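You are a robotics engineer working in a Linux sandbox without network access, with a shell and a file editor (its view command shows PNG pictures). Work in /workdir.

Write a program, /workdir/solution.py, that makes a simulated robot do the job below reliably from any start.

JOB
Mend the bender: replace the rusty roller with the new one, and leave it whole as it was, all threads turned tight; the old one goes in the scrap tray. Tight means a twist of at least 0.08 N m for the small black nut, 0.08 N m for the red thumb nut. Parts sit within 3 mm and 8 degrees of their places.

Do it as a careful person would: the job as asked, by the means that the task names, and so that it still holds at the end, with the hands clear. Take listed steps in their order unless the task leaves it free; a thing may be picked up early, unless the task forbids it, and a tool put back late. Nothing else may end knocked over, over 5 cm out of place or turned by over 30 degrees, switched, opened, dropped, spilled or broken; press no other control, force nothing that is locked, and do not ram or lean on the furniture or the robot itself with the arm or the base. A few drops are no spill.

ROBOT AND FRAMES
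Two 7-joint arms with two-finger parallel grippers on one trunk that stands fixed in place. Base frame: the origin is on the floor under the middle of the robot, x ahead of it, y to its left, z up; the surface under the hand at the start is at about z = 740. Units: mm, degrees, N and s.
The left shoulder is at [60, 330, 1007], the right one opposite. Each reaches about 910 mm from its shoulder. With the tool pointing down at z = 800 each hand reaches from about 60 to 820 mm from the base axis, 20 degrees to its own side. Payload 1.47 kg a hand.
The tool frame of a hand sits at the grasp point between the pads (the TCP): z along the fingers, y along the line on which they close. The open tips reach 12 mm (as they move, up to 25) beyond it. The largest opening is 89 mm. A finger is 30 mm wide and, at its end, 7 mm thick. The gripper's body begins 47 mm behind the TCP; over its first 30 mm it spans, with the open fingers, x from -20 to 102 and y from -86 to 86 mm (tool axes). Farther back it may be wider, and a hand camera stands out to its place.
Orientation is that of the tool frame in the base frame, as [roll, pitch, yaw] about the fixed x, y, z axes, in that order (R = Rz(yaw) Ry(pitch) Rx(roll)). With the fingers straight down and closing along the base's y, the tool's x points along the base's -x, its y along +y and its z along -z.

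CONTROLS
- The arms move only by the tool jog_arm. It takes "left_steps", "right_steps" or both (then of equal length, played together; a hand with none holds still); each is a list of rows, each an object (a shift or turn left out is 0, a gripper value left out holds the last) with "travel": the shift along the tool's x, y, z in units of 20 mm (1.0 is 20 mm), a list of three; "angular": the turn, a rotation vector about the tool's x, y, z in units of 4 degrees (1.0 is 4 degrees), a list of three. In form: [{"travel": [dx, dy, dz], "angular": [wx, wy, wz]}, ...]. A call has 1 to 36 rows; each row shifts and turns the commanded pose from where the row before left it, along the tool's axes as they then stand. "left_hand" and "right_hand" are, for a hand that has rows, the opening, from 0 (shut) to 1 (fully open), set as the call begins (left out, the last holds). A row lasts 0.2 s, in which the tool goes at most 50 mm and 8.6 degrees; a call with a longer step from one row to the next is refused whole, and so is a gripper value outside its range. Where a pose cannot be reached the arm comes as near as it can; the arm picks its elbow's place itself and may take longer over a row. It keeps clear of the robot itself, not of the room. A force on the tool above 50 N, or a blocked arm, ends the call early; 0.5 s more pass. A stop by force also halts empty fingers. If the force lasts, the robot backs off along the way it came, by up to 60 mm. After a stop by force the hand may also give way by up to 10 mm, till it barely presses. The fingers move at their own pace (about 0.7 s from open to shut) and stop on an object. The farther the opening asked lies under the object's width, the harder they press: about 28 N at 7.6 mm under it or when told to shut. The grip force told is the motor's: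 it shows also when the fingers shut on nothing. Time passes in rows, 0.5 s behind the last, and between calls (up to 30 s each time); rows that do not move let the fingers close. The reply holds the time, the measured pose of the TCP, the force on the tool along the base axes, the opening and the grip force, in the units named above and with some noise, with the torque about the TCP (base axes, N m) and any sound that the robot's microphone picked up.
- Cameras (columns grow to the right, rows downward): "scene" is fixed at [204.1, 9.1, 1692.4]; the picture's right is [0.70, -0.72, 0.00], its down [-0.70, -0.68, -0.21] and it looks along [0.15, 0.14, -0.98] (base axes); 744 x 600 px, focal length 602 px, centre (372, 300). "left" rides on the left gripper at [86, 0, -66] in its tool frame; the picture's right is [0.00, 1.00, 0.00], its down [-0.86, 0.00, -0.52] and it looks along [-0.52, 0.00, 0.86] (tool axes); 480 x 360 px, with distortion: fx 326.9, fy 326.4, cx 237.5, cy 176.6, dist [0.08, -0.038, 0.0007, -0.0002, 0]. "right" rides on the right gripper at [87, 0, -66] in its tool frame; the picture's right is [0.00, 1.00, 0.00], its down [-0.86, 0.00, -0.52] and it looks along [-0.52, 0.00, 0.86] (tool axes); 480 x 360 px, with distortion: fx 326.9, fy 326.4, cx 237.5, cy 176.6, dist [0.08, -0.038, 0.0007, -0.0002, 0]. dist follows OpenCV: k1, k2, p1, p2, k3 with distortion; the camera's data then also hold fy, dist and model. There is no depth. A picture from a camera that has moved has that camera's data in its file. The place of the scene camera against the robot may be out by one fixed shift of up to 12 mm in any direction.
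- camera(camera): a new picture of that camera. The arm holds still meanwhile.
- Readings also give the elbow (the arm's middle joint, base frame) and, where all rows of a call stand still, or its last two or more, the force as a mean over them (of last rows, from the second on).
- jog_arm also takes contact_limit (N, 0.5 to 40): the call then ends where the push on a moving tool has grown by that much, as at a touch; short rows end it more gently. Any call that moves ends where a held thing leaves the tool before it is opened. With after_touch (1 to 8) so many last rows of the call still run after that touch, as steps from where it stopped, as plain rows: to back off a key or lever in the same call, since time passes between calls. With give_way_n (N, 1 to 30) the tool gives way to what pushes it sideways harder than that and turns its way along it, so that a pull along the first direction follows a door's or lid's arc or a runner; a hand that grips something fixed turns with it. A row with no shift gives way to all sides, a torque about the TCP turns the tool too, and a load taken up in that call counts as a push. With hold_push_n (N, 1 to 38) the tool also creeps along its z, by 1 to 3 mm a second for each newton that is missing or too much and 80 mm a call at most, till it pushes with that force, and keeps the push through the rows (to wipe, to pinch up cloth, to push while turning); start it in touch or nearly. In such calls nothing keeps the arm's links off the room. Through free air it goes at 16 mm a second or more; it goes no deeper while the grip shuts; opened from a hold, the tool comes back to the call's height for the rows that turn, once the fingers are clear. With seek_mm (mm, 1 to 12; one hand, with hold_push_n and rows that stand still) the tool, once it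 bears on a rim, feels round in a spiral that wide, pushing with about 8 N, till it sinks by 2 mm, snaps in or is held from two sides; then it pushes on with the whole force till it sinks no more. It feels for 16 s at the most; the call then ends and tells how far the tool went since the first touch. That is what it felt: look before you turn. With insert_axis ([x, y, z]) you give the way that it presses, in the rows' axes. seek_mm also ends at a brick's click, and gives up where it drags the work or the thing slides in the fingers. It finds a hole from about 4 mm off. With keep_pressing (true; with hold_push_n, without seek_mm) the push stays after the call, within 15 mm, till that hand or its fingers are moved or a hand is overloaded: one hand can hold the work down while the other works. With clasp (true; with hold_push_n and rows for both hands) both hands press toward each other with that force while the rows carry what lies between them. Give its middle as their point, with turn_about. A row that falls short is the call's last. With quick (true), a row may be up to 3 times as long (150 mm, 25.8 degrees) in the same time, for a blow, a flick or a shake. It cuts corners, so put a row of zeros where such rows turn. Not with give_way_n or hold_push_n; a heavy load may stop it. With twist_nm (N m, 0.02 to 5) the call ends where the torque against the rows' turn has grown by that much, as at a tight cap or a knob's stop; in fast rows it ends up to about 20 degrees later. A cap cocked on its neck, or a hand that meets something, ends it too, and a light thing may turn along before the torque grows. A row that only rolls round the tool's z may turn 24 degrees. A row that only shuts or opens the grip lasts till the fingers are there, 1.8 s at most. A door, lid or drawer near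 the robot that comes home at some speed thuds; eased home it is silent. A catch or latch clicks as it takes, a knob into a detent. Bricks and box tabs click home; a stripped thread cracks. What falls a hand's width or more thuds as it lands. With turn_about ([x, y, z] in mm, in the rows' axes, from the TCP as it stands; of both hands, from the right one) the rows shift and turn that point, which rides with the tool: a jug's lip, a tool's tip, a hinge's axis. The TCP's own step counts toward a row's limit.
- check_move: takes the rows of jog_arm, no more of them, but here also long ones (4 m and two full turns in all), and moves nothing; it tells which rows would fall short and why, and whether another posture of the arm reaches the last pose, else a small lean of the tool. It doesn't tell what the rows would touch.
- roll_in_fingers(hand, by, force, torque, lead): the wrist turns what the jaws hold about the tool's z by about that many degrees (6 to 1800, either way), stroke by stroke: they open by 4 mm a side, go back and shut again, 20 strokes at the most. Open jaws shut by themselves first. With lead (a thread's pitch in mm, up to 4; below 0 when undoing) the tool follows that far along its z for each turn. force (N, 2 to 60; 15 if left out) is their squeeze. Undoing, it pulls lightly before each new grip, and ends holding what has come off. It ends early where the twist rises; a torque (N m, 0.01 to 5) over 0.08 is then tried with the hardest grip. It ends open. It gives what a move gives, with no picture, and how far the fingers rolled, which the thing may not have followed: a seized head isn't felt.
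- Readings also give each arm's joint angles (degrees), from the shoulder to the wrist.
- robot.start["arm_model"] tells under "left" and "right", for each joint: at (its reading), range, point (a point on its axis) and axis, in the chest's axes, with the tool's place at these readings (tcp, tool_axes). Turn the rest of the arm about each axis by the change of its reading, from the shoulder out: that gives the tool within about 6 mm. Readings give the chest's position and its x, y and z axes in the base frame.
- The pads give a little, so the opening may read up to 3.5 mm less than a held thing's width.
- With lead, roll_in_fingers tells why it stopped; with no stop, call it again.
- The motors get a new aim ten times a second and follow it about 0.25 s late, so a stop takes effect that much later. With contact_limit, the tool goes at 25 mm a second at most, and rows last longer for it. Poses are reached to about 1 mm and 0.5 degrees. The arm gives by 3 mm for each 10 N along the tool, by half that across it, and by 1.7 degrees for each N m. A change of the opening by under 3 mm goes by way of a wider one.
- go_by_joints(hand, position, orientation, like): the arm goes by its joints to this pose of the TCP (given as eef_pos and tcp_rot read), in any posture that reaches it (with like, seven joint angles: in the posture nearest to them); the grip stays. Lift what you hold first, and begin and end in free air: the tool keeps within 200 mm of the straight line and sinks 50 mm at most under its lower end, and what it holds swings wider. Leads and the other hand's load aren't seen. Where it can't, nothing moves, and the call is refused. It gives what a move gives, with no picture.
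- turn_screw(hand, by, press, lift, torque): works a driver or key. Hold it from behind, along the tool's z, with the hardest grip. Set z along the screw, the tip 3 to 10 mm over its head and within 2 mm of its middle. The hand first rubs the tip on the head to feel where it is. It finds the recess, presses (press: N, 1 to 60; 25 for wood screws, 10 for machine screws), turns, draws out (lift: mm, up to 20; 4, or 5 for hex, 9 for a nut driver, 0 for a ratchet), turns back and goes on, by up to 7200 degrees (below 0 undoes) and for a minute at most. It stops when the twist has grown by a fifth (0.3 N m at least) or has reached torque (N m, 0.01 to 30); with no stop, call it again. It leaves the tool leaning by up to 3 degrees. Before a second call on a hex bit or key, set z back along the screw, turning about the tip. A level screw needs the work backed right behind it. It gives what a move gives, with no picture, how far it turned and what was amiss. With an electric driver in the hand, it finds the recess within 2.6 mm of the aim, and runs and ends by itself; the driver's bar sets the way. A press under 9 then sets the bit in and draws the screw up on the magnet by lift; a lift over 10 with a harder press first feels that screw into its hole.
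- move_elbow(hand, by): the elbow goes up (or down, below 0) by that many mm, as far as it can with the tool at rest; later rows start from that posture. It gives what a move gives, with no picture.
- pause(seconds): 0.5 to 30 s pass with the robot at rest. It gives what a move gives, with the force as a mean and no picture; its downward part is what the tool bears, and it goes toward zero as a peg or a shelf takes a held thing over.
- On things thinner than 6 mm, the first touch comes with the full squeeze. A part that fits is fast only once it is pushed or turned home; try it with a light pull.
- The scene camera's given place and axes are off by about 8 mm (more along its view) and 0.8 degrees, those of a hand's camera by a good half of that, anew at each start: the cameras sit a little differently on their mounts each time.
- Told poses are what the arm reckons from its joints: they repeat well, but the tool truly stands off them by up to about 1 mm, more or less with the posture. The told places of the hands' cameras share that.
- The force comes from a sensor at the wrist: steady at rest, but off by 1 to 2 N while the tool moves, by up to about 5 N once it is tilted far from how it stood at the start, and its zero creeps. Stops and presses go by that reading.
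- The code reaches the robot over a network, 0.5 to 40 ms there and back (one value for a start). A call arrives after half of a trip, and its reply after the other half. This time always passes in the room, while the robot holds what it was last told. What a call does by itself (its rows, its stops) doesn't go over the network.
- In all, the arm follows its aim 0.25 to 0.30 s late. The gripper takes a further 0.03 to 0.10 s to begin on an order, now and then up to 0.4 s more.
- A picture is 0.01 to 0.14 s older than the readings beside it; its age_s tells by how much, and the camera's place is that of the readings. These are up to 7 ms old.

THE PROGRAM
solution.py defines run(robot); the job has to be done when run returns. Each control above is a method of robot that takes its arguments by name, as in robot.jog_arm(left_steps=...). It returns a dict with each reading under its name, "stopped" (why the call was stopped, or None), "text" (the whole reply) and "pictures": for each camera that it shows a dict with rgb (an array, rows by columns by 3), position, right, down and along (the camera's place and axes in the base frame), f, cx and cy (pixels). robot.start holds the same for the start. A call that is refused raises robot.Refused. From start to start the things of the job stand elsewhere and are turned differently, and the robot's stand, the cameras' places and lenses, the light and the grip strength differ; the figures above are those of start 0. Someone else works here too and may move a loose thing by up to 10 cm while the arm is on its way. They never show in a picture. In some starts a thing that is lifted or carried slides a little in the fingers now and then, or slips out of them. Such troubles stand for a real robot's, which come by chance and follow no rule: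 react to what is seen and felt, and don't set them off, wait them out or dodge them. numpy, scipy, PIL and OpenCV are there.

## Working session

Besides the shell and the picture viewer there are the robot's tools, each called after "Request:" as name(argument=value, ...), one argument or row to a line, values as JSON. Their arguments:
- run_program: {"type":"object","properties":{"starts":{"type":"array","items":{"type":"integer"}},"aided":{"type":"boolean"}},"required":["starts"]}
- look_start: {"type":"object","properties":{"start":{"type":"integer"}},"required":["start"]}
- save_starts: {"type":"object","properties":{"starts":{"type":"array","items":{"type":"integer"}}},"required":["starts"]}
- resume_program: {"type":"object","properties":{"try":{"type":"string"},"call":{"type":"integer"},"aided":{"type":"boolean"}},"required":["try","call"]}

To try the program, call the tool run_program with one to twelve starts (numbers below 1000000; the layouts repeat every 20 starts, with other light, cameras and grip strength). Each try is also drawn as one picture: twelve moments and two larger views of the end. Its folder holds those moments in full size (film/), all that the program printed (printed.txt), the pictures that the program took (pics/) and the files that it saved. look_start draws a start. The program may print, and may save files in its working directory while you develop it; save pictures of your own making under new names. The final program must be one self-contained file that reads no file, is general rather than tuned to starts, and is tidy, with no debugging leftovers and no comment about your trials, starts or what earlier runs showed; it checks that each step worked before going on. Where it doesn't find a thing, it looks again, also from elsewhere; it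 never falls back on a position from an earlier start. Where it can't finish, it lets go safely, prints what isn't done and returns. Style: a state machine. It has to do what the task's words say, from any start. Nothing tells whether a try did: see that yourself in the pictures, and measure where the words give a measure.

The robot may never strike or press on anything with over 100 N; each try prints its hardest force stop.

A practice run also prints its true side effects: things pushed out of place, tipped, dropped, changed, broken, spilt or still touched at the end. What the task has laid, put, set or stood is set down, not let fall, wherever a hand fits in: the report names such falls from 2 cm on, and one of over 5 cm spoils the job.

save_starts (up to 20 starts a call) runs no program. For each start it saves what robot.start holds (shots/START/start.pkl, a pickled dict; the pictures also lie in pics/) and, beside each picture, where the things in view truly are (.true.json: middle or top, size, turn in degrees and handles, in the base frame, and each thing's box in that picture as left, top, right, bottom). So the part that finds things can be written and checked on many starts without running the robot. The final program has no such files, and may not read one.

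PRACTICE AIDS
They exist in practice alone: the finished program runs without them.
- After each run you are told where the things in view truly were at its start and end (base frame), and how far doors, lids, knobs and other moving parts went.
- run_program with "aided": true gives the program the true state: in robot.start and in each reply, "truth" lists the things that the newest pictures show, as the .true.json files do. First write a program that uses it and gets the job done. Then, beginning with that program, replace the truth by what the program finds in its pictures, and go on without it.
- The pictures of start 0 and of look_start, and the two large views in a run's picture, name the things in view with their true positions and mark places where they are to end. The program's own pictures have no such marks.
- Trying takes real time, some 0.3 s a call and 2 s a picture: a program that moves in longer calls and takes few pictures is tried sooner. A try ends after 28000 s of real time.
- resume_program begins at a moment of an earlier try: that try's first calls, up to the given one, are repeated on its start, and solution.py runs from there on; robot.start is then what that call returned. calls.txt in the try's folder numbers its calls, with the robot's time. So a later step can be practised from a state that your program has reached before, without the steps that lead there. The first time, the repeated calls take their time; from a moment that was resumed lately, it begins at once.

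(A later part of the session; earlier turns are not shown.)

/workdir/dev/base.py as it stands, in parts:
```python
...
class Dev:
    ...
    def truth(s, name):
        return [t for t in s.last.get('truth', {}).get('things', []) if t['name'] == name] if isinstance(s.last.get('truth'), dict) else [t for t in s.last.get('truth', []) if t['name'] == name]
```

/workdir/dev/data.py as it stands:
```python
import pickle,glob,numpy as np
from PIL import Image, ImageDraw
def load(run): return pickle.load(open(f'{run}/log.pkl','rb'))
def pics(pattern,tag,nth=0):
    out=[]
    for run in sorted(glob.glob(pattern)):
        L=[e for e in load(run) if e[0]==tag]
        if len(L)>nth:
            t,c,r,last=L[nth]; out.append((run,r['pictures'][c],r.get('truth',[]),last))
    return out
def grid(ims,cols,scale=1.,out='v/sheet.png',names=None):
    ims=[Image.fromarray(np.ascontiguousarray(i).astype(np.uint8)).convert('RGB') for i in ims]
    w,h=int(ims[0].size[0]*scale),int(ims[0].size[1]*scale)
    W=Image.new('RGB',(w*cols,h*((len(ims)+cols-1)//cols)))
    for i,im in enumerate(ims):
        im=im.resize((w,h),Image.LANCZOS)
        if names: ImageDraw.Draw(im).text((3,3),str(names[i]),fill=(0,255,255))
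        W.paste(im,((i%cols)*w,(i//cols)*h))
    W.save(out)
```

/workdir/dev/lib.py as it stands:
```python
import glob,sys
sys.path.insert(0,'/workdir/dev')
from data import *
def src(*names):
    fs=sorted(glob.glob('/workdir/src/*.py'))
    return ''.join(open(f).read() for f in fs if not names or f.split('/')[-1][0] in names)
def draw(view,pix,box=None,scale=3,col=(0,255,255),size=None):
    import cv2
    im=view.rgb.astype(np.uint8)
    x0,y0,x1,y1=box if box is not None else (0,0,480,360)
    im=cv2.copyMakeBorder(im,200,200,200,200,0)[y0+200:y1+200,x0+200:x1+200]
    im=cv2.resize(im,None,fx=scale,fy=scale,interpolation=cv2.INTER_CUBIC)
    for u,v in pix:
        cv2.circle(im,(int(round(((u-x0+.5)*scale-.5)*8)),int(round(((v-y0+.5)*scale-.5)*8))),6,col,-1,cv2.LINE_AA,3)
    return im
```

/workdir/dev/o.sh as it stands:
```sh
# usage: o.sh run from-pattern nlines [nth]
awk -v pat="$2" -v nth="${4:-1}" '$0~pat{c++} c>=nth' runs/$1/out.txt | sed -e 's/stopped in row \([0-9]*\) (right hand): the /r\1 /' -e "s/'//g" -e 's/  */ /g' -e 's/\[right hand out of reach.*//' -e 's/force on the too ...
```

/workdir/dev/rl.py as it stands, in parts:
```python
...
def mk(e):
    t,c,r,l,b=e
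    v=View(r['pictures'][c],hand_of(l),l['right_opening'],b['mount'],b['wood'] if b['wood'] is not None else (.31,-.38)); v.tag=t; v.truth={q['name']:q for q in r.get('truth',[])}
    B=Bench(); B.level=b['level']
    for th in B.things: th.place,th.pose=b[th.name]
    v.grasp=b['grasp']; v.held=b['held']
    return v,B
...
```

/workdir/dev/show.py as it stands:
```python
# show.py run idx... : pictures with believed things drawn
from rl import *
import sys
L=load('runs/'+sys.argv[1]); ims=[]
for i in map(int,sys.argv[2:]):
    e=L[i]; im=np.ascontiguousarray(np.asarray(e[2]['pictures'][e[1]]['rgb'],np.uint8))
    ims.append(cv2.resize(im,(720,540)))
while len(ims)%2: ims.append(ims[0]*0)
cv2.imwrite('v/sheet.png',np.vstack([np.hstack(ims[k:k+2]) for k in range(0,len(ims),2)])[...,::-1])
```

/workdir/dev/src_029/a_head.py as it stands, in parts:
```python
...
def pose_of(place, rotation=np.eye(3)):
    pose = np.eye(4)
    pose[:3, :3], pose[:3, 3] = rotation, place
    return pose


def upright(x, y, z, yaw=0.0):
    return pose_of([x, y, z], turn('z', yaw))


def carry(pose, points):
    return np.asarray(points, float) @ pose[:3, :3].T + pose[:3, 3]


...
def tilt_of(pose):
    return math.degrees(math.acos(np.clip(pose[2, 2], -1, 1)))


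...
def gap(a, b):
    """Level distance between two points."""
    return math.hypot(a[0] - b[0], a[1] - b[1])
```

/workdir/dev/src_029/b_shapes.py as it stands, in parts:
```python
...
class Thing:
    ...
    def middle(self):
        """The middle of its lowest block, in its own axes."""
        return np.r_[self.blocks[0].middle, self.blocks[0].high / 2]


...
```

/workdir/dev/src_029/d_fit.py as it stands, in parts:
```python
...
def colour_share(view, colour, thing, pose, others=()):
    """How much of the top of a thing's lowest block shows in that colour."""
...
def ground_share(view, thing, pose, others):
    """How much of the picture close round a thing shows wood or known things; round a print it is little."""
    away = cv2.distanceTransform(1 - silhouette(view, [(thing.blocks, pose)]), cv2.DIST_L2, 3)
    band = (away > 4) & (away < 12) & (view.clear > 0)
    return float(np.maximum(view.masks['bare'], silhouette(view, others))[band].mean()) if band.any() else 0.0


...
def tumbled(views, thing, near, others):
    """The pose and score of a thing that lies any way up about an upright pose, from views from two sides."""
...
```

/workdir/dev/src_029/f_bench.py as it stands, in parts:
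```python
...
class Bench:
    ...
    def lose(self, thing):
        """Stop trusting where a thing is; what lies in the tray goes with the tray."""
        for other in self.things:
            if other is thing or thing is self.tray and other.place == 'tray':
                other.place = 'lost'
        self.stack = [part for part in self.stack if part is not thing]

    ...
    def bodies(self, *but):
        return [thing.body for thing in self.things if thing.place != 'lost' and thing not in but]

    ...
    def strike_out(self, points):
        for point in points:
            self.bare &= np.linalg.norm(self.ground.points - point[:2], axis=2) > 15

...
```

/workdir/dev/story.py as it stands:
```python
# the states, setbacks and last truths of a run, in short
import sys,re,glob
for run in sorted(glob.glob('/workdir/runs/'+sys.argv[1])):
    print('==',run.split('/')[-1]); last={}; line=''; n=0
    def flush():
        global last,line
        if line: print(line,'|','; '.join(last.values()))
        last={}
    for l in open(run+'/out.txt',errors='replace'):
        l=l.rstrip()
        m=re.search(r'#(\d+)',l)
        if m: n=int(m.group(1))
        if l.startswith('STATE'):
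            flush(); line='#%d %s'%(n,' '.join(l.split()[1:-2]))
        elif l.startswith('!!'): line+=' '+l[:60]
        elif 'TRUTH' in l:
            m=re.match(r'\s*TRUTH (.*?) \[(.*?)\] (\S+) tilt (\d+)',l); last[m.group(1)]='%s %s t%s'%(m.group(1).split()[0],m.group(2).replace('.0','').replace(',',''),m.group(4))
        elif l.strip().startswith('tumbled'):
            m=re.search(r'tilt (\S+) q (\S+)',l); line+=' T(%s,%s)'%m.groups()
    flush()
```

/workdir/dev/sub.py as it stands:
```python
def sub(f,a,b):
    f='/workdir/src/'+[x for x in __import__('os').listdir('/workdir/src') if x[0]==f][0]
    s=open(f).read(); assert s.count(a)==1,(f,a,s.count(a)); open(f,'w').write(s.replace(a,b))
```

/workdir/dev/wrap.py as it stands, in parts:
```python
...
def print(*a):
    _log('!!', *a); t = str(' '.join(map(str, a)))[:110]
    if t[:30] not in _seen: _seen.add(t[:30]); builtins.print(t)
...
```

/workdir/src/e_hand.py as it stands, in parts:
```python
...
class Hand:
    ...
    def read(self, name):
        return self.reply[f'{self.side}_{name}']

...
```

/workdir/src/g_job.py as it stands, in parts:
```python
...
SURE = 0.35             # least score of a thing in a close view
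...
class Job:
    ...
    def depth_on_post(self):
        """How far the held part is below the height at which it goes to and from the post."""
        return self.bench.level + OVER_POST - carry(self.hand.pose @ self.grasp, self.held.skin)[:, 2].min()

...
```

```bash
cd /workdir && cp -r src dev/src_030 && python3 - <<'E'
import sys
sys.path.insert(0,'/workdir/dev')
from sub import sub
sub('g','''        """The pads have centred the part and turned it square to them; the camera tells the rest."""
''','''        """The pads have centred the part and turned it square to them; the camera, if it sees it, tells the rest."""
''')
sub('g','''        self.good_grasp = share > SURE and up[2] < -0.995
        if self.good_grasp:
            self.grasp = grasp
''','''        self.good_grasp = up[2] < -0.995
        if self.good_grasp and share > SURE:
            self.grasp = grasp
''')
sub('g','''        rise = self.depth_on_post() if part in bench.stack else 12
        bench.lose(part)
''','''        rise = self.depth_on_post() if part in bench.stack else 12
        if not self.good_grasp:
            bench.strike_out(carry(part.pose, part.skin))
        bench.lose(part)
''')
sub('g','''        self.bench.strike_out(carry(self.part.pose, self.part.skin))
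        return self.take
''','''        self.bench.strike_out(carry(self.part.pose, self.part.skin))
        return self.take
''')
E
for s in 21 27 26 32 34; do python3 dev/story.py 030_start$s | tail -n +8 | grep -v "^#[0-9]* recover" | cut -c1-210 | awk '!/cannot get at/ || c++<2' | tail -22; echo; done
```

```text
#274 put_on crank | crank 353 -14 806 t0; new 353 20 778 t0
#279 leave_on_post crank | new 353 20 778 t0; crank 353 -15 805 t5
#283 take white spacer | 
#283 make_room white spacer !! make_room: the hand cannot get at the white spacer | 
#287 take white spacer | 
#287 make_room white spacer !! make_room: the hand cannot get at the white spacer | 
#289 take white spacer | 
#291 take white spacer | 
#293 take white spacer | 
#295 take white spacer | 
#297 take white spacer | 
#299 take white spacer | 
#301 take white spacer | 
#303 take white spacer | 
#305 take white spacer | 
#307 take white spacer | 
#309 take white spacer | 
#311 take white spacer | 
#313 take white spacer | 
#315 take white spacer | 
#317 take white spacer | 
#317 give_up None !! Not done: the white spacer is not on the post; the red th | 

#125 search crank T(100.9,0.31) T(92.8,0.28) T(94.9,0.07) T(90.5,0.31) T(90.1,0.20) T(47.3,0.25) T(11.2,0.12) T(26.8,0.23) T(91.8,0.23) T(88.6,0.31) T(92.7,0.38) | 
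#221 take crank | 
#221 make_room crank !! make_room: the hand cannot get at the crank | 
#224 take crank | 
#224 make_room crank !! make_room: the hand cannot get at the crank | 
#226 take crank | 
#228 take crank | 
#230 take crank | 
#232 take crank | 
#234 take crank | 
#236 take crank | 
#238 take crank | 
#240 take crank | 
#242 take crank | 
#244 take crank | 
#246 take crank | 
#248 take crank | 
#250 take crank | 
#252 take crank | 
#254 take crank | 
#256 take crank | 
#256 give_up None !! Not done: the new roller is not on the post; the crank is | 

#114 take white spacer | 
#114 make_room white spacer !! make_room: the hand cannot get at the white spacer | 
#117 take white spacer | 
#117 make_room white spacer !! make_room: the hand cannot get at the white spacer | 
#119 take white spacer | 
#121 take white spacer | 
#123 take white spacer | 
#125 take white spacer | 
#127 take white spacer | 
#129 take white spacer | 
#131 take white spacer | 
#133 take white spacer | 
#135 take white spacer | 
#137 take white spacer | 
#139 take white spacer | 
#141 take white spacer | 
#143 take white spacer | 
#145 take white spacer | 
#147 take white spacer | 
#149 take white spacer | 
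#151 take white spacer | 
#151 give_up None !! Not done: the new roller is not on the post; the white sp | 

#87 take red thumb nut | 
#87 make_room red thumb nut !! make_room: the hand cannot get at the red thumb nut | 
#90 take red thumb nut | 
#90 make_room red thumb nut !! make_room: the hand cannot get at the red thumb nut | 
#92 take red thumb nut | 
#94 take red thumb nut | 
#96 take red thumb nut | 
#98 take red thumb nut | 
#100 take red thumb nut | 
#102 take red thumb nut | 
#104 take red thumb nut | 
#106 take red thumb nut | 
#108 take red thumb nut | 
#110 take red thumb nut | 
#112 take red thumb nut | 
#114 take red thumb nut | 
#116 take red thumb nut | 
#118 take red thumb nut | 
#120 take red thumb nut | 
#122 take red thumb nut | 
#124 take red thumb nut | 
#124 give_up None !! Not done: the new roller is not on the post; the red thum | 

#147 lift crank | crank 352 -19 869 t27
#148 put_aside crank | crank 351 -138 760 t0
#157 take rusty roller | 
#164 lift rusty roller | rusty 354 20 850 t0
#165 scrap rusty roller | rusty 372 270 762 t0
#174 tighten_guides None | 
#189 take new roller | 
#197 lift new roller | new 466 42 770 t0
#198 put_on new roller !! INJECT new roller put_on !! put_on: the held thing left the tool | new 481 33 756 t115
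#206 search new roller T(92.0,0.13) T(87.1,0.10) T(86.2,0.05) T(93.5,0.07) T(92.5,0.25) T(47.1,0.23) T(89.7,0.23) T(119.8,0.23) T(120.5,0.04) T(48.5,0.18) T(118.7,0.27) !! search: the new roller is not to be se
#305 search new roller T(121.5,0.20) T(88.9,0.04) T(120.2,0.25) T(115.7,0.24) T(45.9,0.04) T(117.3,0.32) T(120.7,0.20) T(120.5,0.07) !! search: the new roller is not to be seen | 
#386 search new roller T(120.4,0.09) T(86.5,0.14) T(34.8,0.05) T(125.3,0.26) T(49.4,0.12) T(115.4,0.59) | 
#445 search red thumb nut | 
#460 take new roller | 
#467 lift new roller | new 481 32 768 t115
#468 put_aside new roller !! INJECT new roller put_aside !! put_aside: the held thing left the tool | new 483 32 756 t115
#478 search new roller T(114.5,0.51) | 
#489 take new roller | new 484 33 756 t115
#498 lift new roller | new 484 33 768 t115
#499 put_aside new roller | new 436 -79 756 t115
#508 search new roller T(45.4,0.15) T(92.3,0.27) T(29.9,0.06) T(89.5,0.12) T(88.6,0.12) T(121.1,0.05) T(119.7,0.06) T(91.5,0.21) T(118.7,0.11) T(120.0,0.23) T(46.4,0.04) T(117.6,0.23) T(120.8,0.22) T(122.1,0.08
#627 give_up new roller !! Not done: the new roller is not on the post; the crank is | 
```

```bash
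cd /workdir && ls dev; cat dev/wrap.py dev/inject.py; ls runs/030_start21; head -5 runs/030_start21/calls.txt
```

```text
base.py
base2.py
base3.py
build.sh
cam.py
crop.py
data.py
dims.py
drops.py
e1.py
e10.py
e11.py
e12.py
e2.py
e3.py
e4.py
e5.py
e6.py
e7.py
e8.py
e9.py
fk.py
inject.py
j6.pkl
j6.py
j6b.py
joints.py
lay.py
lib.py
m014.pkl
o.sh
rl.py
s1.py
scan.py
shape.py
shape_probe.py
sheet.py
show.py
src_019
src_024
src_029
src_030
story.py
sub.py
t1.py
t10.py
t11.py
t12.py
t13.py
t14.py
t15.py
t16.py
t2.py
t3.py
t4.py
t5.py
t6.py
t7.py
t8.py
t9.py
topple.py
wrap.py


# ======================= development wrapper (not part of the final program)
import builtins, pickle, time, traceback
_out = open('out.txt', 'w')
def _log(*a): builtins.print(*a, file=_out, flush=True)
_seen = set()
def print(*a):
    _log('!!', *a); t = str(' '.join(map(str, a)))[:110]
    if t[:30] not in _seen: _seen.add(t[:30]); builtins.print(t)
np.set_printoptions(precision=2, suppress=True, linewidth=200)
class _Spy:
    def __init__(s, robot):
        s.r = robot; s.start = robot.start; s.Refused = robot.Refused; s.last = robot.start; s.log = []; s.T = {}; s.state = ''; s.n = 0; s.job = None
        s.note(robot.start)
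    def note(s, r):
        for t in r.get('truth', []):
            o = s.T.get(t['name'])
            if 'centre' in t and 'yaw' in t and not any(k in t['name'] for k in ('blue', 'black', 'brass')):
                if o and (np.abs(np.subtract(o['centre'], t['centre'])).max() > 1 or abs(o['yaw'] - t['yaw']) > 2 or abs(o['tilt'] - t['tilt']) > 2):
                    _log('      TRUTH', t['name'], t['centre'], t['yaw'], 'tilt', t['tilt'], t['foot_top_z'])
                    s.T[t['name']] = t
                elif not o: s.T[t['name']] = t
    def __getattr__(s, name):
        def call(**kw):
            r = getattr(s.r, name)(**kw); s.n += 1
            if name == 'camera':
                j = s.job
                belief = {t.name: (t.place, None if t.pose is None else t.pose.copy()) for t in j.bench.things}
                belief.update(mount=j.mount.copy(), wood=j.wood, level=j.bench.level, grasp=None if j.grasp is None else j.grasp.copy(), held=j.held and j.held.name)
                s.log.append((s.state, kw['camera'], r, {k: v for k, v in s.last.items() if k not in ('pictures', 'truth', 'arm_model')}, belief))
                _log('   #%d pic %d' % (s.n, len(s.log) - 1))
            elif name != 'check_move':
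                s.last = r
                h = kw.get('hand') or ('left' if 'left_steps' in kw else 'right')
                opts = {k: (round(v, 2) if isinstance(v, float) else v) for k, v in kw.items() if not k.endswith('steps') and k not in ('hand', 'position', 'orientation', 'like')}
                rpy = r[h + '_tcp_rot']; st = stance_of(pose_of(r[h + '_eef_pos'], Rotation.from_euler('xyz', rpy, degrees=True).as_matrix()), -130)
                extra = [l for l in r['text'].split('\n') if any(k in l for k in ('leant', 'ound', 'short', 'rolled', 'out of'))]
                _log('   #%d %s %s t%.0f' % (s.n, name[:4], len(kw.get(h + '_steps', [])), r['time_s']), st.round(1), 'F', r[h + '_force'], 'Mz', r[h + '_moment'][2], 'op', r[h + '_opening'], 'J7', r[h + '_joint angles'][6], opts or '', (r['stopped'] or '')[:75], extra or '')
            elif 'short' in r['text']: _log('   #%d check' % s.n, r['text'][-110:])
            s.note(r)
            return r
        return call
def _trace(cls, name, show=None):
    f = getattr(cls, name)
    def g(self, *a, **k):
        if show is None:
            self.robot.state = name; _log('STATE', name, self.part and self.part.name, 'cpu %.0f' % time.process_time())
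            try: return f(self, *a, **k)
            except (Setback, self.robot.Refused): raise
            except Exception: _log(traceback.format_exc()); raise
        r = f(self, *a, **k); _log('     ', name, show(self, a, r)); return r
    g.__name__ = name
    setattr(cls, name, g)
def _p(p): return '%s yaw %.1f tilt %.1f' % (p[:3, 3], yaw_of(p), tilt_of(p))
for _n in 'park_left_arm find_bender survey measure_bender recover search take lift unscrew put_aside scrap tighten_guides put_on leave_on_post start_thread screw_on inspect withdraw give_up make_room'.split():
    if hasattr(Job, _n): _trace(Job, _n)
_trace(Job, 'seen_on_post', lambda s, a, r: '%s %s q %.2f' % (a[1].name, _p(r[0]), r[1]))
_trace(Job, 'seen_in_hand', lambda s, a, r: '%s %s (was %s) q %.2f' % (s.held.name, r[0][:3, 3], s.grasp[:3, 3], r[1]))
_trace(Job, 'look_at_post', lambda s, a, r: _p(s.bench.bender.pose))
def _spy_fn(name, show):
    f = globals()[name]
    def g(*a, **k):
        r = f(*a, **k)
        if traceback.extract_stack(limit=2)[0].name != '<listcomp>' and traceback.extract_stack(limit=2)[0].name != 'sightings': _log('     ', name, show(a, r))
        return r
    globals()[name] = g
_spy_fn('settle', lambda a, r: '%s %s q %.2f' % (a[1].name, _p(r[0]), r[1]))
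_spy_fn('sightings', lambda a, r: a[1].name + ' ' + '; '.join('%s q %.2f' % (p[:3, 3].round(), q) for p, q in r[:4]))
_spy_fn('tumbled', lambda a, r: '%s %s q %.2f' % (a[1].name, _p(r[0]), r[1]))
_spy_fn('calibrated', lambda a, r: '%s q %.2f mount %s' % (_p(r[0]), r[1], a[0][0].mount[:3, 3]))
def run(robot):
    spy = _Spy(robot); spy.job = job = Job(spy)
    try: job.run()
    finally:
        pickle.dump(spy.log, open('log.pkl', 'wb')); _log('END cpu %.0f setbacks %d' % (time.process_time(), job.setbacks))


# ======================= development fault injection (not part of the final program)
import random
_DROPS = 0.4
_plain = _Spy.__getattr__
def _injecting(s, name):
    call = _plain(s, name)
    if name != 'jog_arm': return call
    def jog(**kw):
        j = s.job
        if 'rng' not in s.__dict__:
            s.rng = random.Random(int(np.asarray(s.start['pictures']['scene']['rgb']).sum())); s.due = None; s.carried = None; s.drops = 0
        if j.held is None or j.held.place != 'hand':
            s.carried = None; return call(**kw)
        if s.carried is None:
            s.carried = 0.0; s.due = s.rng.uniform(25, 170) if s.rng.random() < _DROPS and s.drops < 4 else None
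        rows = kw.get('right_steps', [])
        for i, row in enumerate(rows):
            s.carried += 20 * np.linalg.norm(row.get('travel', [0, 0, 0]))
            if s.due and s.carried > s.due and not {'give_way_n', 'hold_push_n'} & set(kw) and s.state in ('lift', 'put_aside', 'scrap', 'put_on') and ('contact_limit' not in kw or s.state == 'lift'):
                s.due = None; s.drops += 1
                _log('!! INJECT', j.held.name, s.state)
                if i: call(**dict(kw, right_steps=rows[:i]))
                call(**dict(kw, right_steps=rows[i:i + 1], right_hand=(j.held.width + 3.5) / 88.8))
                r = dict(call(right_steps=[{}], right_hand=0.0)); r['stopped'] = 'the held thing left the tool'
                t = s.r.camera(camera='scene'); s.note(t)
                return r
        return call(**kw)
    return jog
_Spy.__getattr__ = _injecting
calls.txt
film
film.png
log.pkl
out.txt
pics
printed.txt
solution.py
1 1.8 s go_by_joints
2 2.8 s jog_arm
3 2.8 s check_move
4 8.8 s jog_arm
5 8.8 s camera
```

```bash
cd /workdir && sh dev/o.sh 030_start34 'STATE put_aside new roller' 60 2 | cut -c1-200; cat dev/rl.py
```

```text
STATE put_aside new roller cpu 474
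 #501 jog_ 2 t1229 [ 479.1 44.6 824.8 -245.9 0.2 0.2] F [0.4, -0.3, -2.0] Mz 0.0 op 38.8 J7 109.1 
 TRUTH new roller [484.0, 33.0, 800.0] 9.0 tilt 115 [768.0, 831.0]
 #502 jog_ 22 t1234 [ 436.4 -128.7 824.1 -89.7 -0.1 50.3] F [-0.1, -0.3, -2.2] Mz -0.02 op 38.8 J7 75.8 
 TRUTH new roller [436.0, -103.0, 817.0] -166.0 tilt 65 [785.0, 849.0]
 #503 jog_ 4 t1236 [ 435.6 -128.2 799.5 -89.8 -0.1 50.2] F [-0.2, -0.7, -1.6] Mz -0.02 op 38.8 J7 73.6 
 TRUTH new roller [435.0, -102.0, 793.0] -167.0 tilt 65 [761.0, 824.0]
 #504 pic 127
 #505 jog_ 22 t1240 [ 435.6 -127.8 772.1 -89.7 -0.2 50.3] F [-0.2, -0.3, 0.5] Mz -0.02 op 38.8 J7 55.1 {contact_limit: 2.5} r19 TOUCH
 TRUTH new roller [435.0, -102.0, 765.0] -166.0 tilt 65 [734.0, 797.0]
 #506 jog_ 1 t1241 [ 435.6 -127.7 772.1 -89.7 -0.2 50.3] F [0.0, -0.6, 0.3] Mz 0.0 op 53.2 J7 55.1 {right_hand: 0.6} 
 TRUTH new roller [436.0, -79.0, 756.0] 166.0 tilt 115 [724.0, 787.0]
 #507 jog_ 5 t1242 [ 435.9 -128.1 812.2 -89.7 -0.2 50.3] F [0.1, -0.5, -0.1] Mz 0.0 op 53.2 J7 57.0 
STATE search new roller cpu 475
 #509 jog_ 2 t1245 [ 435.9 -128.4 890.6 -89.8 -0.1 50.2] F [0.2, -0.6, -0.2] Mz 0.03 op 53.2 J7 42.6 
 #510 jog_ 1 t1246 [ 435.8 -128.2 890.2 -89.8 -0.1 50.2] F [0.1, -0.7, -0.1] Mz 0.01 op 88.8 J7 42.5 {right_hand: 1.0} 
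 #511 jog_ 10 t1248 [ 434.9 -127.4 1075.7 -89.8 -0.2 50.1] F [-0.1, -0.4, -0.2] Mz -0.03 op 88.8 J7 71.6 
 #512 go_b 0 t1252 [ 368.6 -18.8 1111.7 -115.3 -1.7 0.5] F [0.5, -0.5, 0.0] Mz 0.0 op 88.8 J7 -20.0 
 #514 jog_ 12 t1255 [ 396.7 -117.3 939.6 -179.7 0.1 30.9] F [0.1, -0.5, -0.3] Mz 0.04 op 88.8 J7 46.3 
 #515 pic 128
 #517 jog_ 8 t1259 [ 528.5 -269.4 843.9 -192.1 -0.1 -0.2] F [0.3, -0.4, 0.0] Mz 0.0 op 88.8 J7 21.6 
 #518 pic 129
 #520 jog_ 15 t1262 [ 519.7 -254.8 844.3 -102.3 0.1 -0.4] F [0.3, -0.3, 0.0] Mz 0.0 op 88.8 J7 -64.5 
 #521 pic 130
 settle new roller [ 522.2 -280.24 740.7 ] yaw 9.0 tilt 0.0 q 0.09
 settle new roller [ 522.53 -282.19 740.7 ] yaw -66.4 tilt 0.0 q 0.13
 tumbled new roller [ 508.44 -274.67 752.14] yaw -18.9 tilt 45.4 q 0.15
 #523 jog_ 14 t1278 [ 314.2 19.7 1059.7 -179.7 -0.3 30.7] F [0.1, -0.7, -0.2] Mz 0.06 op 88.8 J7 38.1 
 #524 pic 131
 #526 jog_ 9 t1283 [ 445.1 -77.5 843.7 -166.2 0.2 -0.2] F [0.0, -0.6, -0.2] Mz 0.01 op 88.8 J7 36.2 
 #527 pic 132
 #529 jog_ 15 t1287 [430.8 -68.1 844.3 -76. 0.2 -0.1] F [0.1, -0.3, 0.4] Mz 0.01 op 88.8 J7 -38.9 
 #530 pic 133
 settle new roller [433.61 -79.74 740.7 ] yaw -40.8 tilt 0.0 q 0.17
 settle new roller [435.17 -71.26 740.7 ] yaw -30.0 tilt 0.0 q 0.07
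 tumbled new roller [451.45 -74.88 762.7 ] yaw -79.2 tilt 92.3 q 0.27
 #532 jog_ 14 t1303 [ 402.8 -41.9 864.1 -159.4 0.1 -0.2] F [0.4, -0.5, -0.1] Mz 0.0 op 88.8 J7 32.0 
 #533 pic 134
 #535 jog_ 15 t1306 [387.7 -34.8 864.4 -69.4 0.2 -0.2] F [0.4, -0.4, 0.0] Mz 0.0 op 88.8 J7 -40.0 
 #536 pic 135
 settle new roller [394.21 -35.36 760.7 ] yaw 52.5 tilt 0.0 q 0.01
 settle new roller [403.18 -45.07 760.7 ] yaw 37.6 tilt 0.0 q 0.00
 tumbled new roller [402.59 -48.73 788.02] yaw 29.4 tilt 29.9 q 0.06
 #538 jog_ 13 t1322 [ 396. 41.9 864.5 -151.7 0.2 1.4] F [0.0, -0.4, 0.2] Mz 0.01 op 88.8 J7 38.2 
 #539 pic 136
 #541 jog_ 15 t1326 [380.9 48.1 864.5 -61.7 0.1 0.1] F [0.3, -0.2, -0.3] Mz 0.01 op 88.8 J7 -39.0 
 #542 pic 137
 settle new roller [384.46 49.5 760.7 ] yaw -80.4 tilt 0.0 q 0.00
 settle new roller [382.45 50.08 760.7 ] yaw -42.3 tilt 0.0 q 0.00
 tumbled new roller [381.76 38.45 776. ] yaw 26.2 tilt 89.5 q 0.12
 #544 jog_ 19 t1342 [ 315.1 -179.3 1060.8 -180.1 -0. 30.9] F [-0.2, 0.0, 0.0] Mz 0.0 op 88.8 J7 66.1 
 #545 pic 138
 #546 jog_ 1 t1344 [ 315.3 -179.4 1076.5 -180.1 0.1 30.9] F [-0.3, -0.3, -0.4] Mz 0.03 op 88.8 J7 65.3 
 #547 go_b 0 t1348 [ 368.9 -18.3 1111.6 -114.9 -1.8 0.4] F [0.6, -0.5, 0.0] Mz 0.01 op 88.8 J7 -20.4 
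 #549 jog_ 13 t1351 [ 362.9 -289.5 843.8 -191.7 0.1 -0.3] F [0.3, -0.2, 0.0] Mz 0.0 op 88.8 J7 19.8 
 #550 pic 139
 #552 jog_ 14 t1354 [ 354.8 -274.6 843.7 -101.8 0.1 -0.1] F [0.5, -0.4, 0.2] Mz 0.0 op 88.8 J7 -61.2 
 #553 pic 140
 settle new roller [ 360.14 -294.52 740.7 ] yaw -56.2 tilt 0.0 q 0.09
 settle new roller [ 351. -279.13 740.7 ] yaw 13.4 tilt 0.0 q 0.10
from lib import *
exec(src('a','b','c','d','e','f'))
np.set_printoptions(precision=2,suppress=True,linewidth=200)
def hand_of(l): return pose_of(l['right_eef_pos'],Rotation.from_euler('xyz',l['right_tcp_rot'],degrees=True).as_matrix())
def mk(e):
    t,c,r,l,b=e
    v=View(r['pictures'][c],hand_of(l),l['right_opening'],b['mount'],b['wood'] if b['wood'] is not None else (.31,-.38)); v.tag=t; v.truth={q['name']:q for q in r.get('truth',[])}
    B=Bench(); B.level=b['level']
    for th in B.things: th.place,th.pose=b[th.name]
    v.grasp=b['grasp']; v.held=b['held']
    return v,B
def P(p): return '%s yaw %.1f tilt %.1f' % (p[:3, 3], yaw_of(p), tilt_of(p))
```

```bash
cd /workdir && python3 dev/show.py 030_start34 131 132 133 128; cat dev/t15.py | head -40
```

```text
from rl import *
import re, pickle, collections
from multiprocessing import Pool
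def job(run):
    L=load('runs/'+run); out=[]; pics=[]; state=''
    lines=open('runs/%s/out.txt'%run).read().split('\n')
    for k,l in enumerate(lines):
        if l.startswith('STATE'): state=l.split()[1]
        m=re.match(r'\s+#\d+ pic (\d+)',l)
        if m: pics.append(int(m.group(1)))
        m=re.match(r'\s+settle (.*?) \[(.*?)\] yaw (\S+) tilt (\S+) q (\S+)',l)
        if m and float(m.group(5))>0.35 and float(m.group(4))<1:
            v,B=mk(L[pics[-2] if 'settle' in lines[k+1] else pics[-1]])
            th=[t for t in B.things if t.name==m.group(1)][0]
            pose=upright(*np.array(m.group(2).split(),float),float(m.group(3)))
            out.append((run,pics[-1],state,th.name,float(m.group(5)),ground_share(v,th,pose,B.bodies(th))))
    return out
if __name__=='__main__':
    runs=[r.split('/')[1] for r in sorted(glob.glob('runs/019_start*/log.pkl')+glob.glob('runs/02[0-4]_start*/log.pkl'))]
    with Pool(2) as p: R=sum(p.map(job,runs,1),[])
    G=collections.defaultdict(list)
    for r in R: G[r[2:4]].append(r[5])
    for k,v in sorted(G.items()): print(k,len(v),np.percentile(v,[0,5,50]))
    for r in R:
        if r[5]<0.55: print(r)
```

View /workdir/v/sheet.png

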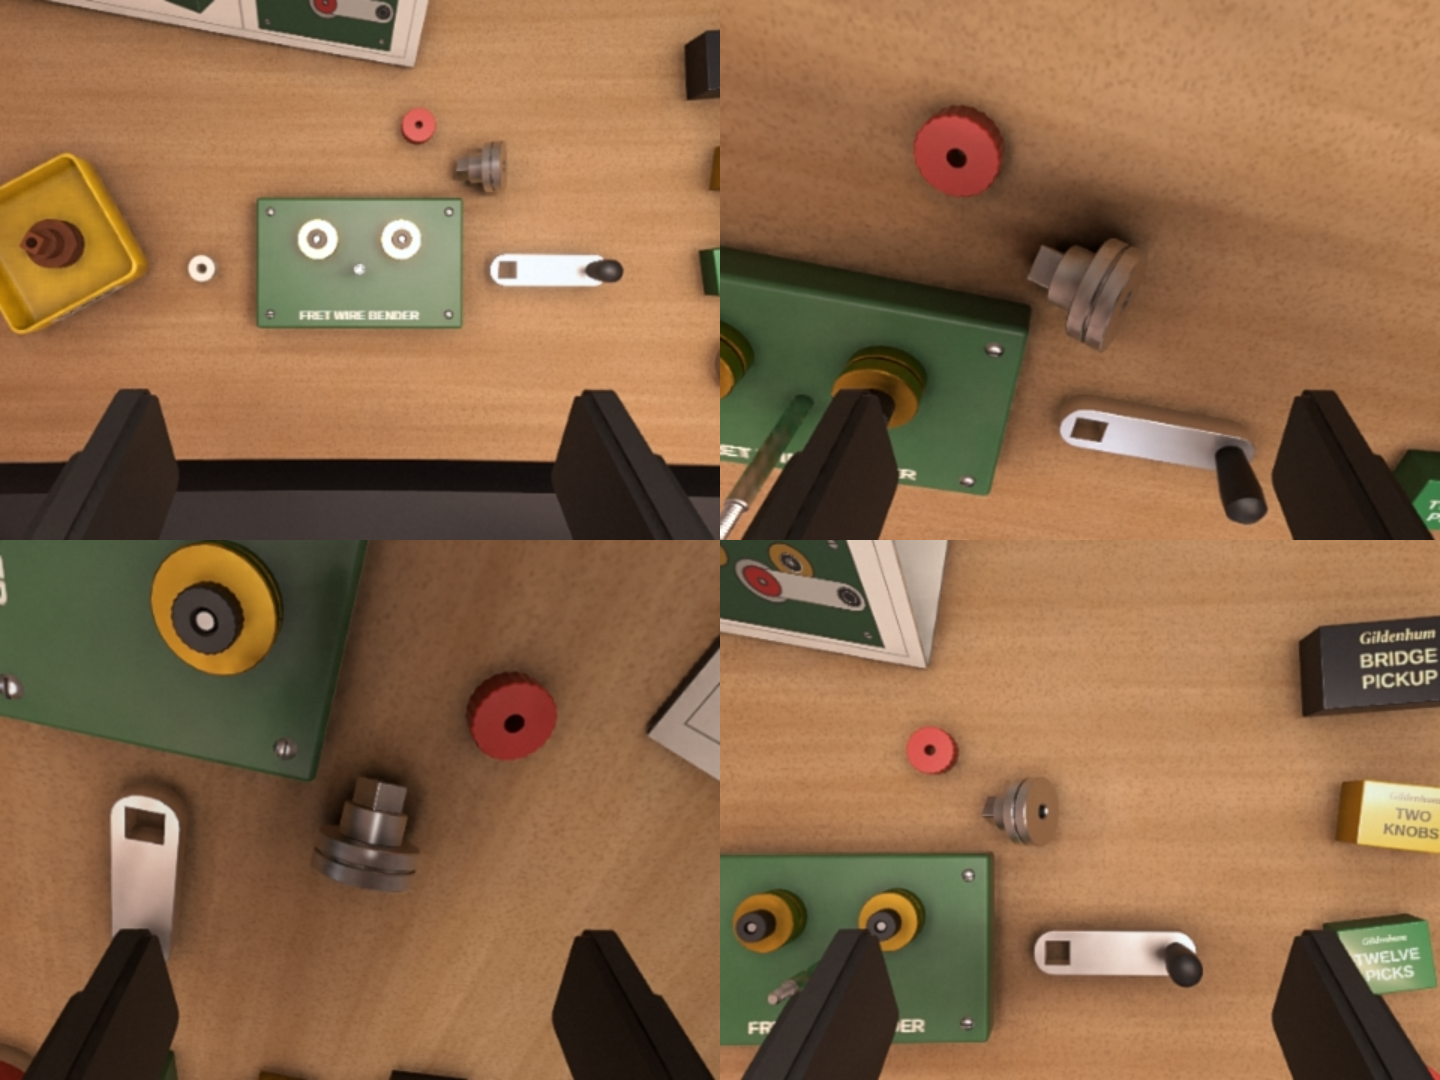

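```bash
cd /workdir && head -50 dev/t14.py; head -30 dev/t13.py; cat dev/lib.py | head -30
```

```text
from rl import *
import re, pickle
from multiprocessing import Pool
def band(view, thing, pose, others, a=4, b=12):
    sil=np.zeros(view.clear.shape,np.uint8)
    for blk in thing.blocks:
        pts=np.vstack([np.c_[blk.outline,np.full(len(blk.outline),z)] for z in (blk.low,blk.high)])
        cv2.fillConvexPoly(sil,cv2.convexHull(view.project(carry(pose,pts)).round().astype(np.int32)),1)
    d=ndimage.distance_transform_edt(sil==0)
    m=(d>a)&(d<b)&(view.clear>0)
    ins=(sil>0)&(view.clear>0)
    if m.sum()<10 or ins.sum()<10: return 0,0,0,0
    return view.masks['bare'][m].mean(), np.maximum(view.masks['bare'],np.maximum(view.masks['green'],view.masks['yellow']))[m].mean(), view.masks[thing.colour][ins].mean(), view.masks['bare'][ins].mean()
def job(run):
    L=load('runs/'+run); out=[]; pics=[]; st=[]; state=''; seen=[]
    lines=open('runs/%s/out.txt'%run).read().split('\n')
    for k,l in enumerate(lines):
        if l.startswith('STATE'): state=l.split()[1]; pics=[]; st=[]
        m=re.match(r'\s+#\d+ pic (\d+)',l)
        if m: pics.append(int(m.group(1))); st=[]
        m=re.match(r'\s+settle (.*?) \[(.*?)\] yaw (\S+) tilt (\S+) q (\S+)',l)
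        if m and state in('search','inspect') and 'tray' not in m.group(1):
            st.append((m.group(1),np.array(m.group(2).split(),float),float(m.group(3)),float(m.group(5))))
            if len(st)==2 and len(pics)>=2:
                vs=[mk(L[i]) for i in pics[-2:]]; B=vs[-1][1]; vs=[v for v,_ in vs]
                th=[t for t in B.things if t.name==st[0][0]][0]; others=B.bodies(th)
                pose=upright(*st[0][1],st[0][2]); kind='up'; q=min(st[0][3],st[1][3])
                if 'tumbled' in lines[k+1]:
                    key=(th.name,tuple((st[0][1][:2]/25).round()))
                    if seen.count(key)>=1 or len(seen)>=14: continue
                    seen.append(key)
                    pose,q=tumbled(vs,th,pose,others); kind='tu'
                T=vs[0].truth.get(th.name) or vs[1].truth.get(th.name)
                sk=carry(pose,th.skin); c=(sk.max(0)+sk.min(0))/2
                err=np.linalg.norm(c-T['centre']) if T else 999; tt=T['tilt'] if T else -1
                r=(run,pics[-2:],pose,th.name[:6],kind,q,err,tilt_of(pose),tt,np.mean([band(v,th,pose,others) for v in vs],0),B.level_at(carry(pose,th.middle))-B.level)
                out.append(r)
    pickle.dump(out,open('/tmp/t14/'+run,'wb'))
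    return out
if __name__=='__main__':
    runs=[r.split('/')[1] for r in sorted(glob.glob('runs/02[0-7]_start*/log.pkl'))][::-1]
    with Pool(2) as p: R=sum(p.map(job,runs,1),[])
    pickle.dump(R,open('/tmp/t14.pkl','wb')); print(len(R))
from rl import *
p=make_nut()
for lean in (0,15,30,-15,45,75,90,-90):
    g=grip_of(p,np.eye(4),0,lean); t=tip_reach(p.width)
    print(lean,'corners',carry(g,[[15,0,t],[-15,0,t]]).round(1).tolist(),'z',g[:3,2].round(2),'camera x',g[:3,0].round(2),stance_of(g,0).round())
import glob,sys
sys.path.insert(0,'/workdir/dev')
from data import *
def src(*names):
    fs=sorted(glob.glob('/workdir/src/*.py'))
    return ''.join(open(f).read() for f in fs if not names or f.split('/')[-1][0] in names)
def draw(view,pix,box=None,scale=3,col=(0,255,255),size=None):
    import cv2
    im=view.rgb.astype(np.uint8)
    x0,y0,x1,y1=box if box is not None else (0,0,480,360)
    im=cv2.copyMakeBorder(im,200,200,200,200,0)[y0+200:y1+200,x0+200:x1+200]
    im=cv2.resize(im,None,fx=scale,fy=scale,interpolation=cv2.INTER_CUBIC)
    for u,v in pix:
        cv2.circle(im,(int(round(((u-x0+.5)*scale-.5)*8)),int(round(((v-y0+.5)*scale-.5)*8))),6,col,-1,cv2.LINE_AA,3)
    return im
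```

```bash
cd /workdir && cat > dev/t17.py <<'E'
# collect all tumbled() cases with truth
from rl import *
import re, pickle
from multiprocessing import Pool
def job(run):
    L=load('runs/'+run); out=[]; pics=[]; st=[]; seen=[]
    lines=open('runs/%s/out.txt'%run).read().split('\n')
    for k,l in enumerate(lines):
        m=re.match(r'\s+#\d+ pic (\d+)',l)
        if m: pics.append(int(m.group(1))); st=[]
        m=re.match(r'\s+settle (.*?) \[(.*?)\] yaw (\S+) tilt (\S+) q (\S+)',l)
        if m: st.append((m.group(1),np.array(m.group(2).split(),float),float(m.group(3))))
        m=re.match(r'\s+tumbled (.*?) \[(.*?)\] yaw (\S+) tilt (\S+) q (\S+)',l)
        if m and len(st)==2:
            es=[L[i] for i in pics[-2:]]; vs=[mk(e)[0] for e in es]
            name=m.group(1); T=vs[0].truth.get(name) or vs[1].truth.get(name)
            v=vs[0]; c=v.told; h=st[0][1][2]
            th=[t for t in mk(es[0])[1].things if t.name==name][0]
            zc=h+th.middle[2]; aim=c[:3,3]+c[:3,2]*(zc-c[2,3])/c[2,2]
            near=upright(*aim[:2],h,st[0][2])@pose_of(-th.middle*[1,1,0])
            pos=T is not None and gap(T['centre'],aim)<(45 if name=='crank' else 28)
            key=(name,tuple((aim[:2]/25).round()),pos)
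            if seen.count(key)>=(3 if pos else 1) or (not pos and sum(not s[2] for s in seen)>=5): continue
            seen.append(key)
            es=[(e[0],e[1],{'pictures':{e[1]:e[2]['pictures'][e[1]]},'truth':e[2].get('truth',[])},e[3],e[4]) for e in es]
            out.append(dict(run=run,pics=pics[-2:],es=es,name=name,near=near,pos=pos,T=T,q=float(m.group(5)),tilt=float(m.group(4))))
    return out
if __name__=='__main__':
    runs=[r.split('/')[1] for r in sorted(glob.glob('runs/02[0-9]_start*/log.pkl')+glob.glob('runs/03[0-9]_start*/log.pkl'))]
    with Pool(2) as p: R=sum(p.map(job,runs,1),[])
    pickle.dump(R,open('/tmp/t17.pkl','wb')); print(len(R),sum(r['pos'] for r in R))
    import collections
    print(collections.Counter((r['name'],r['pos'],r['pos'] and r['T']['tilt']>9) for r in R))
E
time python3 dev/t17.py
```

```text
175 99
Counter({('crank', False, False): 40, ('rusty roller', True, True): 38, ('crank', True, True): 34, ('new roller', False, False): 25, ('new roller', True, True): 17, ('white spacer', False, False): 9, ('red thumb nut', True, True): 8, ('rusty roller', False, False): 2, ('crank', True, False): 1, ('white spacer', True, True): 1})
real	0m13.826s
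user	0m20.871s
sys	0m3.758s
```

```bash
cd /workdir && cat > dev/t18.py <<'E'
from rl import *
import pickle, sys
from multiprocessing import Pool
R=pickle.load(open('/tmp/t17.pkl','rb'))
if len(sys.argv)>1: exec(open(sys.argv[1]).read())
def job(k):
    r=R[k]; vs=[mk(e) for e in r['es']]; B=vs[-1][1]; vs=[v for v,_ in vs]
    th=[t for t in B.things if t.name==r['name']][0]; others=B.bodies(th)
    pose,q=tumbled(vs,th,r['near'],others)
    T=r['T']; sk=carry(pose,th.skin); c=(sk.max(0)+sk.min(0))/2
    err=gap(c,T['centre']) if T else 999
    col=np.mean([colour_share(v,th.colour,th,pose,others) for v in vs]); gr=np.mean([ground_share(v,th,pose,others) for v in vs])
    return k,q,err,tilt_of(pose),col,gr,pose
if __name__=='__main__':
    with Pool(2) as p: O=p.map(job,range(len(R)),1)
    pickle.dump(O,open('/tmp/t18.pkl','wb'))
    for name in ('new roller','rusty roller','crank','red thumb nut','white spacer'):
        good=[];miss=[];wrong=[];neg=[]
        for k,q,err,t,col,gr,_ in O:
            r=R[k]
            if r['name']!=name: continue
            s='%d:q%.2f/e%.0f/t%.0f(%s)/c%.2f/g%.2f'%(k,q,err,t,r['T'] and r['T']['tilt'],col,gr)
            if not r['pos']: neg.append(q); continue
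            ok=abs(t-r['T']['tilt'])<12 and err<(16 if name=='crank' else 8)
            (good if ok and q>.38 else wrong if q>.38 else miss).append(s)
        print(name,'good',len(good),'miss',len(miss),'wrong',len(wrong),'neg',np.round(sorted(neg)[::-1][:4],2))
        print('   miss',*miss); print('   wrong',*wrong)
E
time python3 dev/t18.py
```

```text
Still running in the background as job /tmp/bash_jobs.1000/99ad055df1db (pid 10516).
```

```bash
cat /tmp/bash_jobs.1000/99ad055df1db/stdout; top -bn1 | head -12
```

```text
top - 05:22:19 up 12:41,  0 users,  load average: 4.07, 3.95, 3.13
Tasks: 85 total, 3 running, 82 sleep, 0 d-sleep, 0 stopped, 0 zombie
%Cpu(s): 95.7 us,  4.3 sy,  0.0 ni,  0.0 id,  0.0 wa,  0.0 hi,  0.0 si,  0.0 st 
MiB Mem :   3984.7 total,   3207.3 free,    732.1 used,    287.7 buff/cache     
MiB Swap:      0.0 total,      0.0 free,      0.0 used.   3252.6 avail Mem 

  PID USER      PR  NI    VIRT    RES    SHR S  %CPU  %MEM     TIME+ COMMAND
10522 agent     20   0  752116 294136  20088 R  98.7   7.2  19:33.48 python3.13
10523 agent     20   0  738352 282688  20104 R  98.7   6.9  19:32.88 python3.13
    1 root      10 -10   66736  14456  10072 S   0.0   0.4   3:15.28 process_a+
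    2 root      20   0       0      0      0 S   0.0   0.0   0:00.01 kthreadd
    3 root      20   0       0      0      0 S   0.0   0.0   0:00.00 pool_work+
```

```bash
sleep 240; cat /tmp/bash_jobs.1000/99ad055df1db/stdout; top -bn1 | head -10 | tail -3
```

```text
new roller good 4 miss 13 wrong 0 neg [0.3  0.27 0.26 0.22]
   miss 32:q0.32/e26/t115(120)/c0.79/g0.57 59:q0.25/e6/t47(90)/c0.70/g0.89 60:q0.36/e7/t123(90)/c0.74/g0.89 61:q0.32/e3/t84(90)/c0.73/g0.82 67:q0.24/e5/t46(89)/c0.90/g0.49 68:q0.34/e4/t90(89)/c0.89/g0.74 69:q0.28/e4/t121(89)/c0.93/g0.78 70:q0.32/e8/t88(89)/c0.96/g0.69 71:q0.31/e2/t118(89)/c0.83/g0.74 92:q0.38/e4/t121(120)/c0.54/g0.94 105:q0.33/e3/t118(120)/c0.57/g0.92 170:q0.30/e8/t118(115)/c0.66/g0.74 173:q0.32/e2/t118(115)/c0.66/g0.67
   wrong
rusty roller good 21 miss 17 wrong 0 neg [0.01 0.01]
   miss 83:q0.27/e8/t84(89)/c0.75/g0.67 106:q0.34/e12/t118(90)/c0.77/g1.00 108:q0.35/e0/t89(115)/c0.71/g0.77 109:q0.26/e5/t92(115)/c0.68/g0.64 111:q0.33/e5/t122(115)/c0.71/g0.85 116:q0.37/e6/t117(115)/c0.54/g0.73 120:q0.08/e9/t49(46)/c0.28/g0.89 121:q0.04/e19/t116(46)/c0.17/g0.96 123:q0.17/e11/t116(46)/c0.59/g0.91 124:q0.14/e11/t44(46)/c0.53/g0.87 125:q0.07/e6/t46(46)/c0.23/g0.80 127:q0.10/e21/t88(46)/c0.30/g0.92 128:q0.21/e18/t46(46)/c0.65/g0.99 129:q0.04/e10/t47(46)/c0.17/g0.89 130:q0.16/e5/t45(46)/c0.45/g0.89 131:q0.19/e12/t85(46)/c0.65/g0.94 174:q0.36/e4/t44(27)/c0.93/g0.98
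   wrong
crank good 17 miss 15 wrong 3 neg [0.48 0.36 0.36 0.31]
   miss 12:q0.25/e1/t16(98)/c0.63/g0.77 18:q0.16/e6/t98(98)/c0.55/g0.81 19:q0.30/e18/t98(98)/c0.61/g0.83 24:q0.18/e3/t31(98)/c0.53/g0.80 25:q0.18/e18/t98(98)/c0.49/g0.76 33:q0.18/e18/t30(98)/c0.63/g0.69 34:q0.24/e10/t31(98)/c0.56/g0.54 36:q0.21/e23/t29(98)/c0.51/g0.62 37:q0.20/e17/t90(98)/c0.62/g0.49 38:q0.20/e17/t30(98)/c0.55/g0.49 39:q0.21/e21/t46(98)/c0.55/g0.72 40:q0.20/e8/t31(98)/c0.54/g0.54 75:q0.16/e19/t97(98)/c0.60/g0.68 94:q0.19/e15/t32(98)/c0.53/g0.79 98:q0.38/e11/t98(98)/c0.67/g0.87
   wrong 151:q0.38/e18/t98(98)/c0.61/g0.83 155:q0.46/e20/t83(98)/c0.93/g0.69 158:q0.40/e26/t88(98)/c0.93/g0.72
red thumb nut good 8 miss 0 wrong 0 neg []
   miss
   wrong
white spacer good 1 miss 0 wrong 0 neg [0.48 0.43 0.4  0.18]
   miss
   wrong
    1 root      10 -10   66216  14156  10072 S   0.0   0.3   3:17.73 process_a+
    2 root      20   0       0      0      0 S   0.0   0.0   0:00.01 kthreadd
    3 root      20   0       0      0      0 S   0.0   0.0   0:00.00 pool_work+
```

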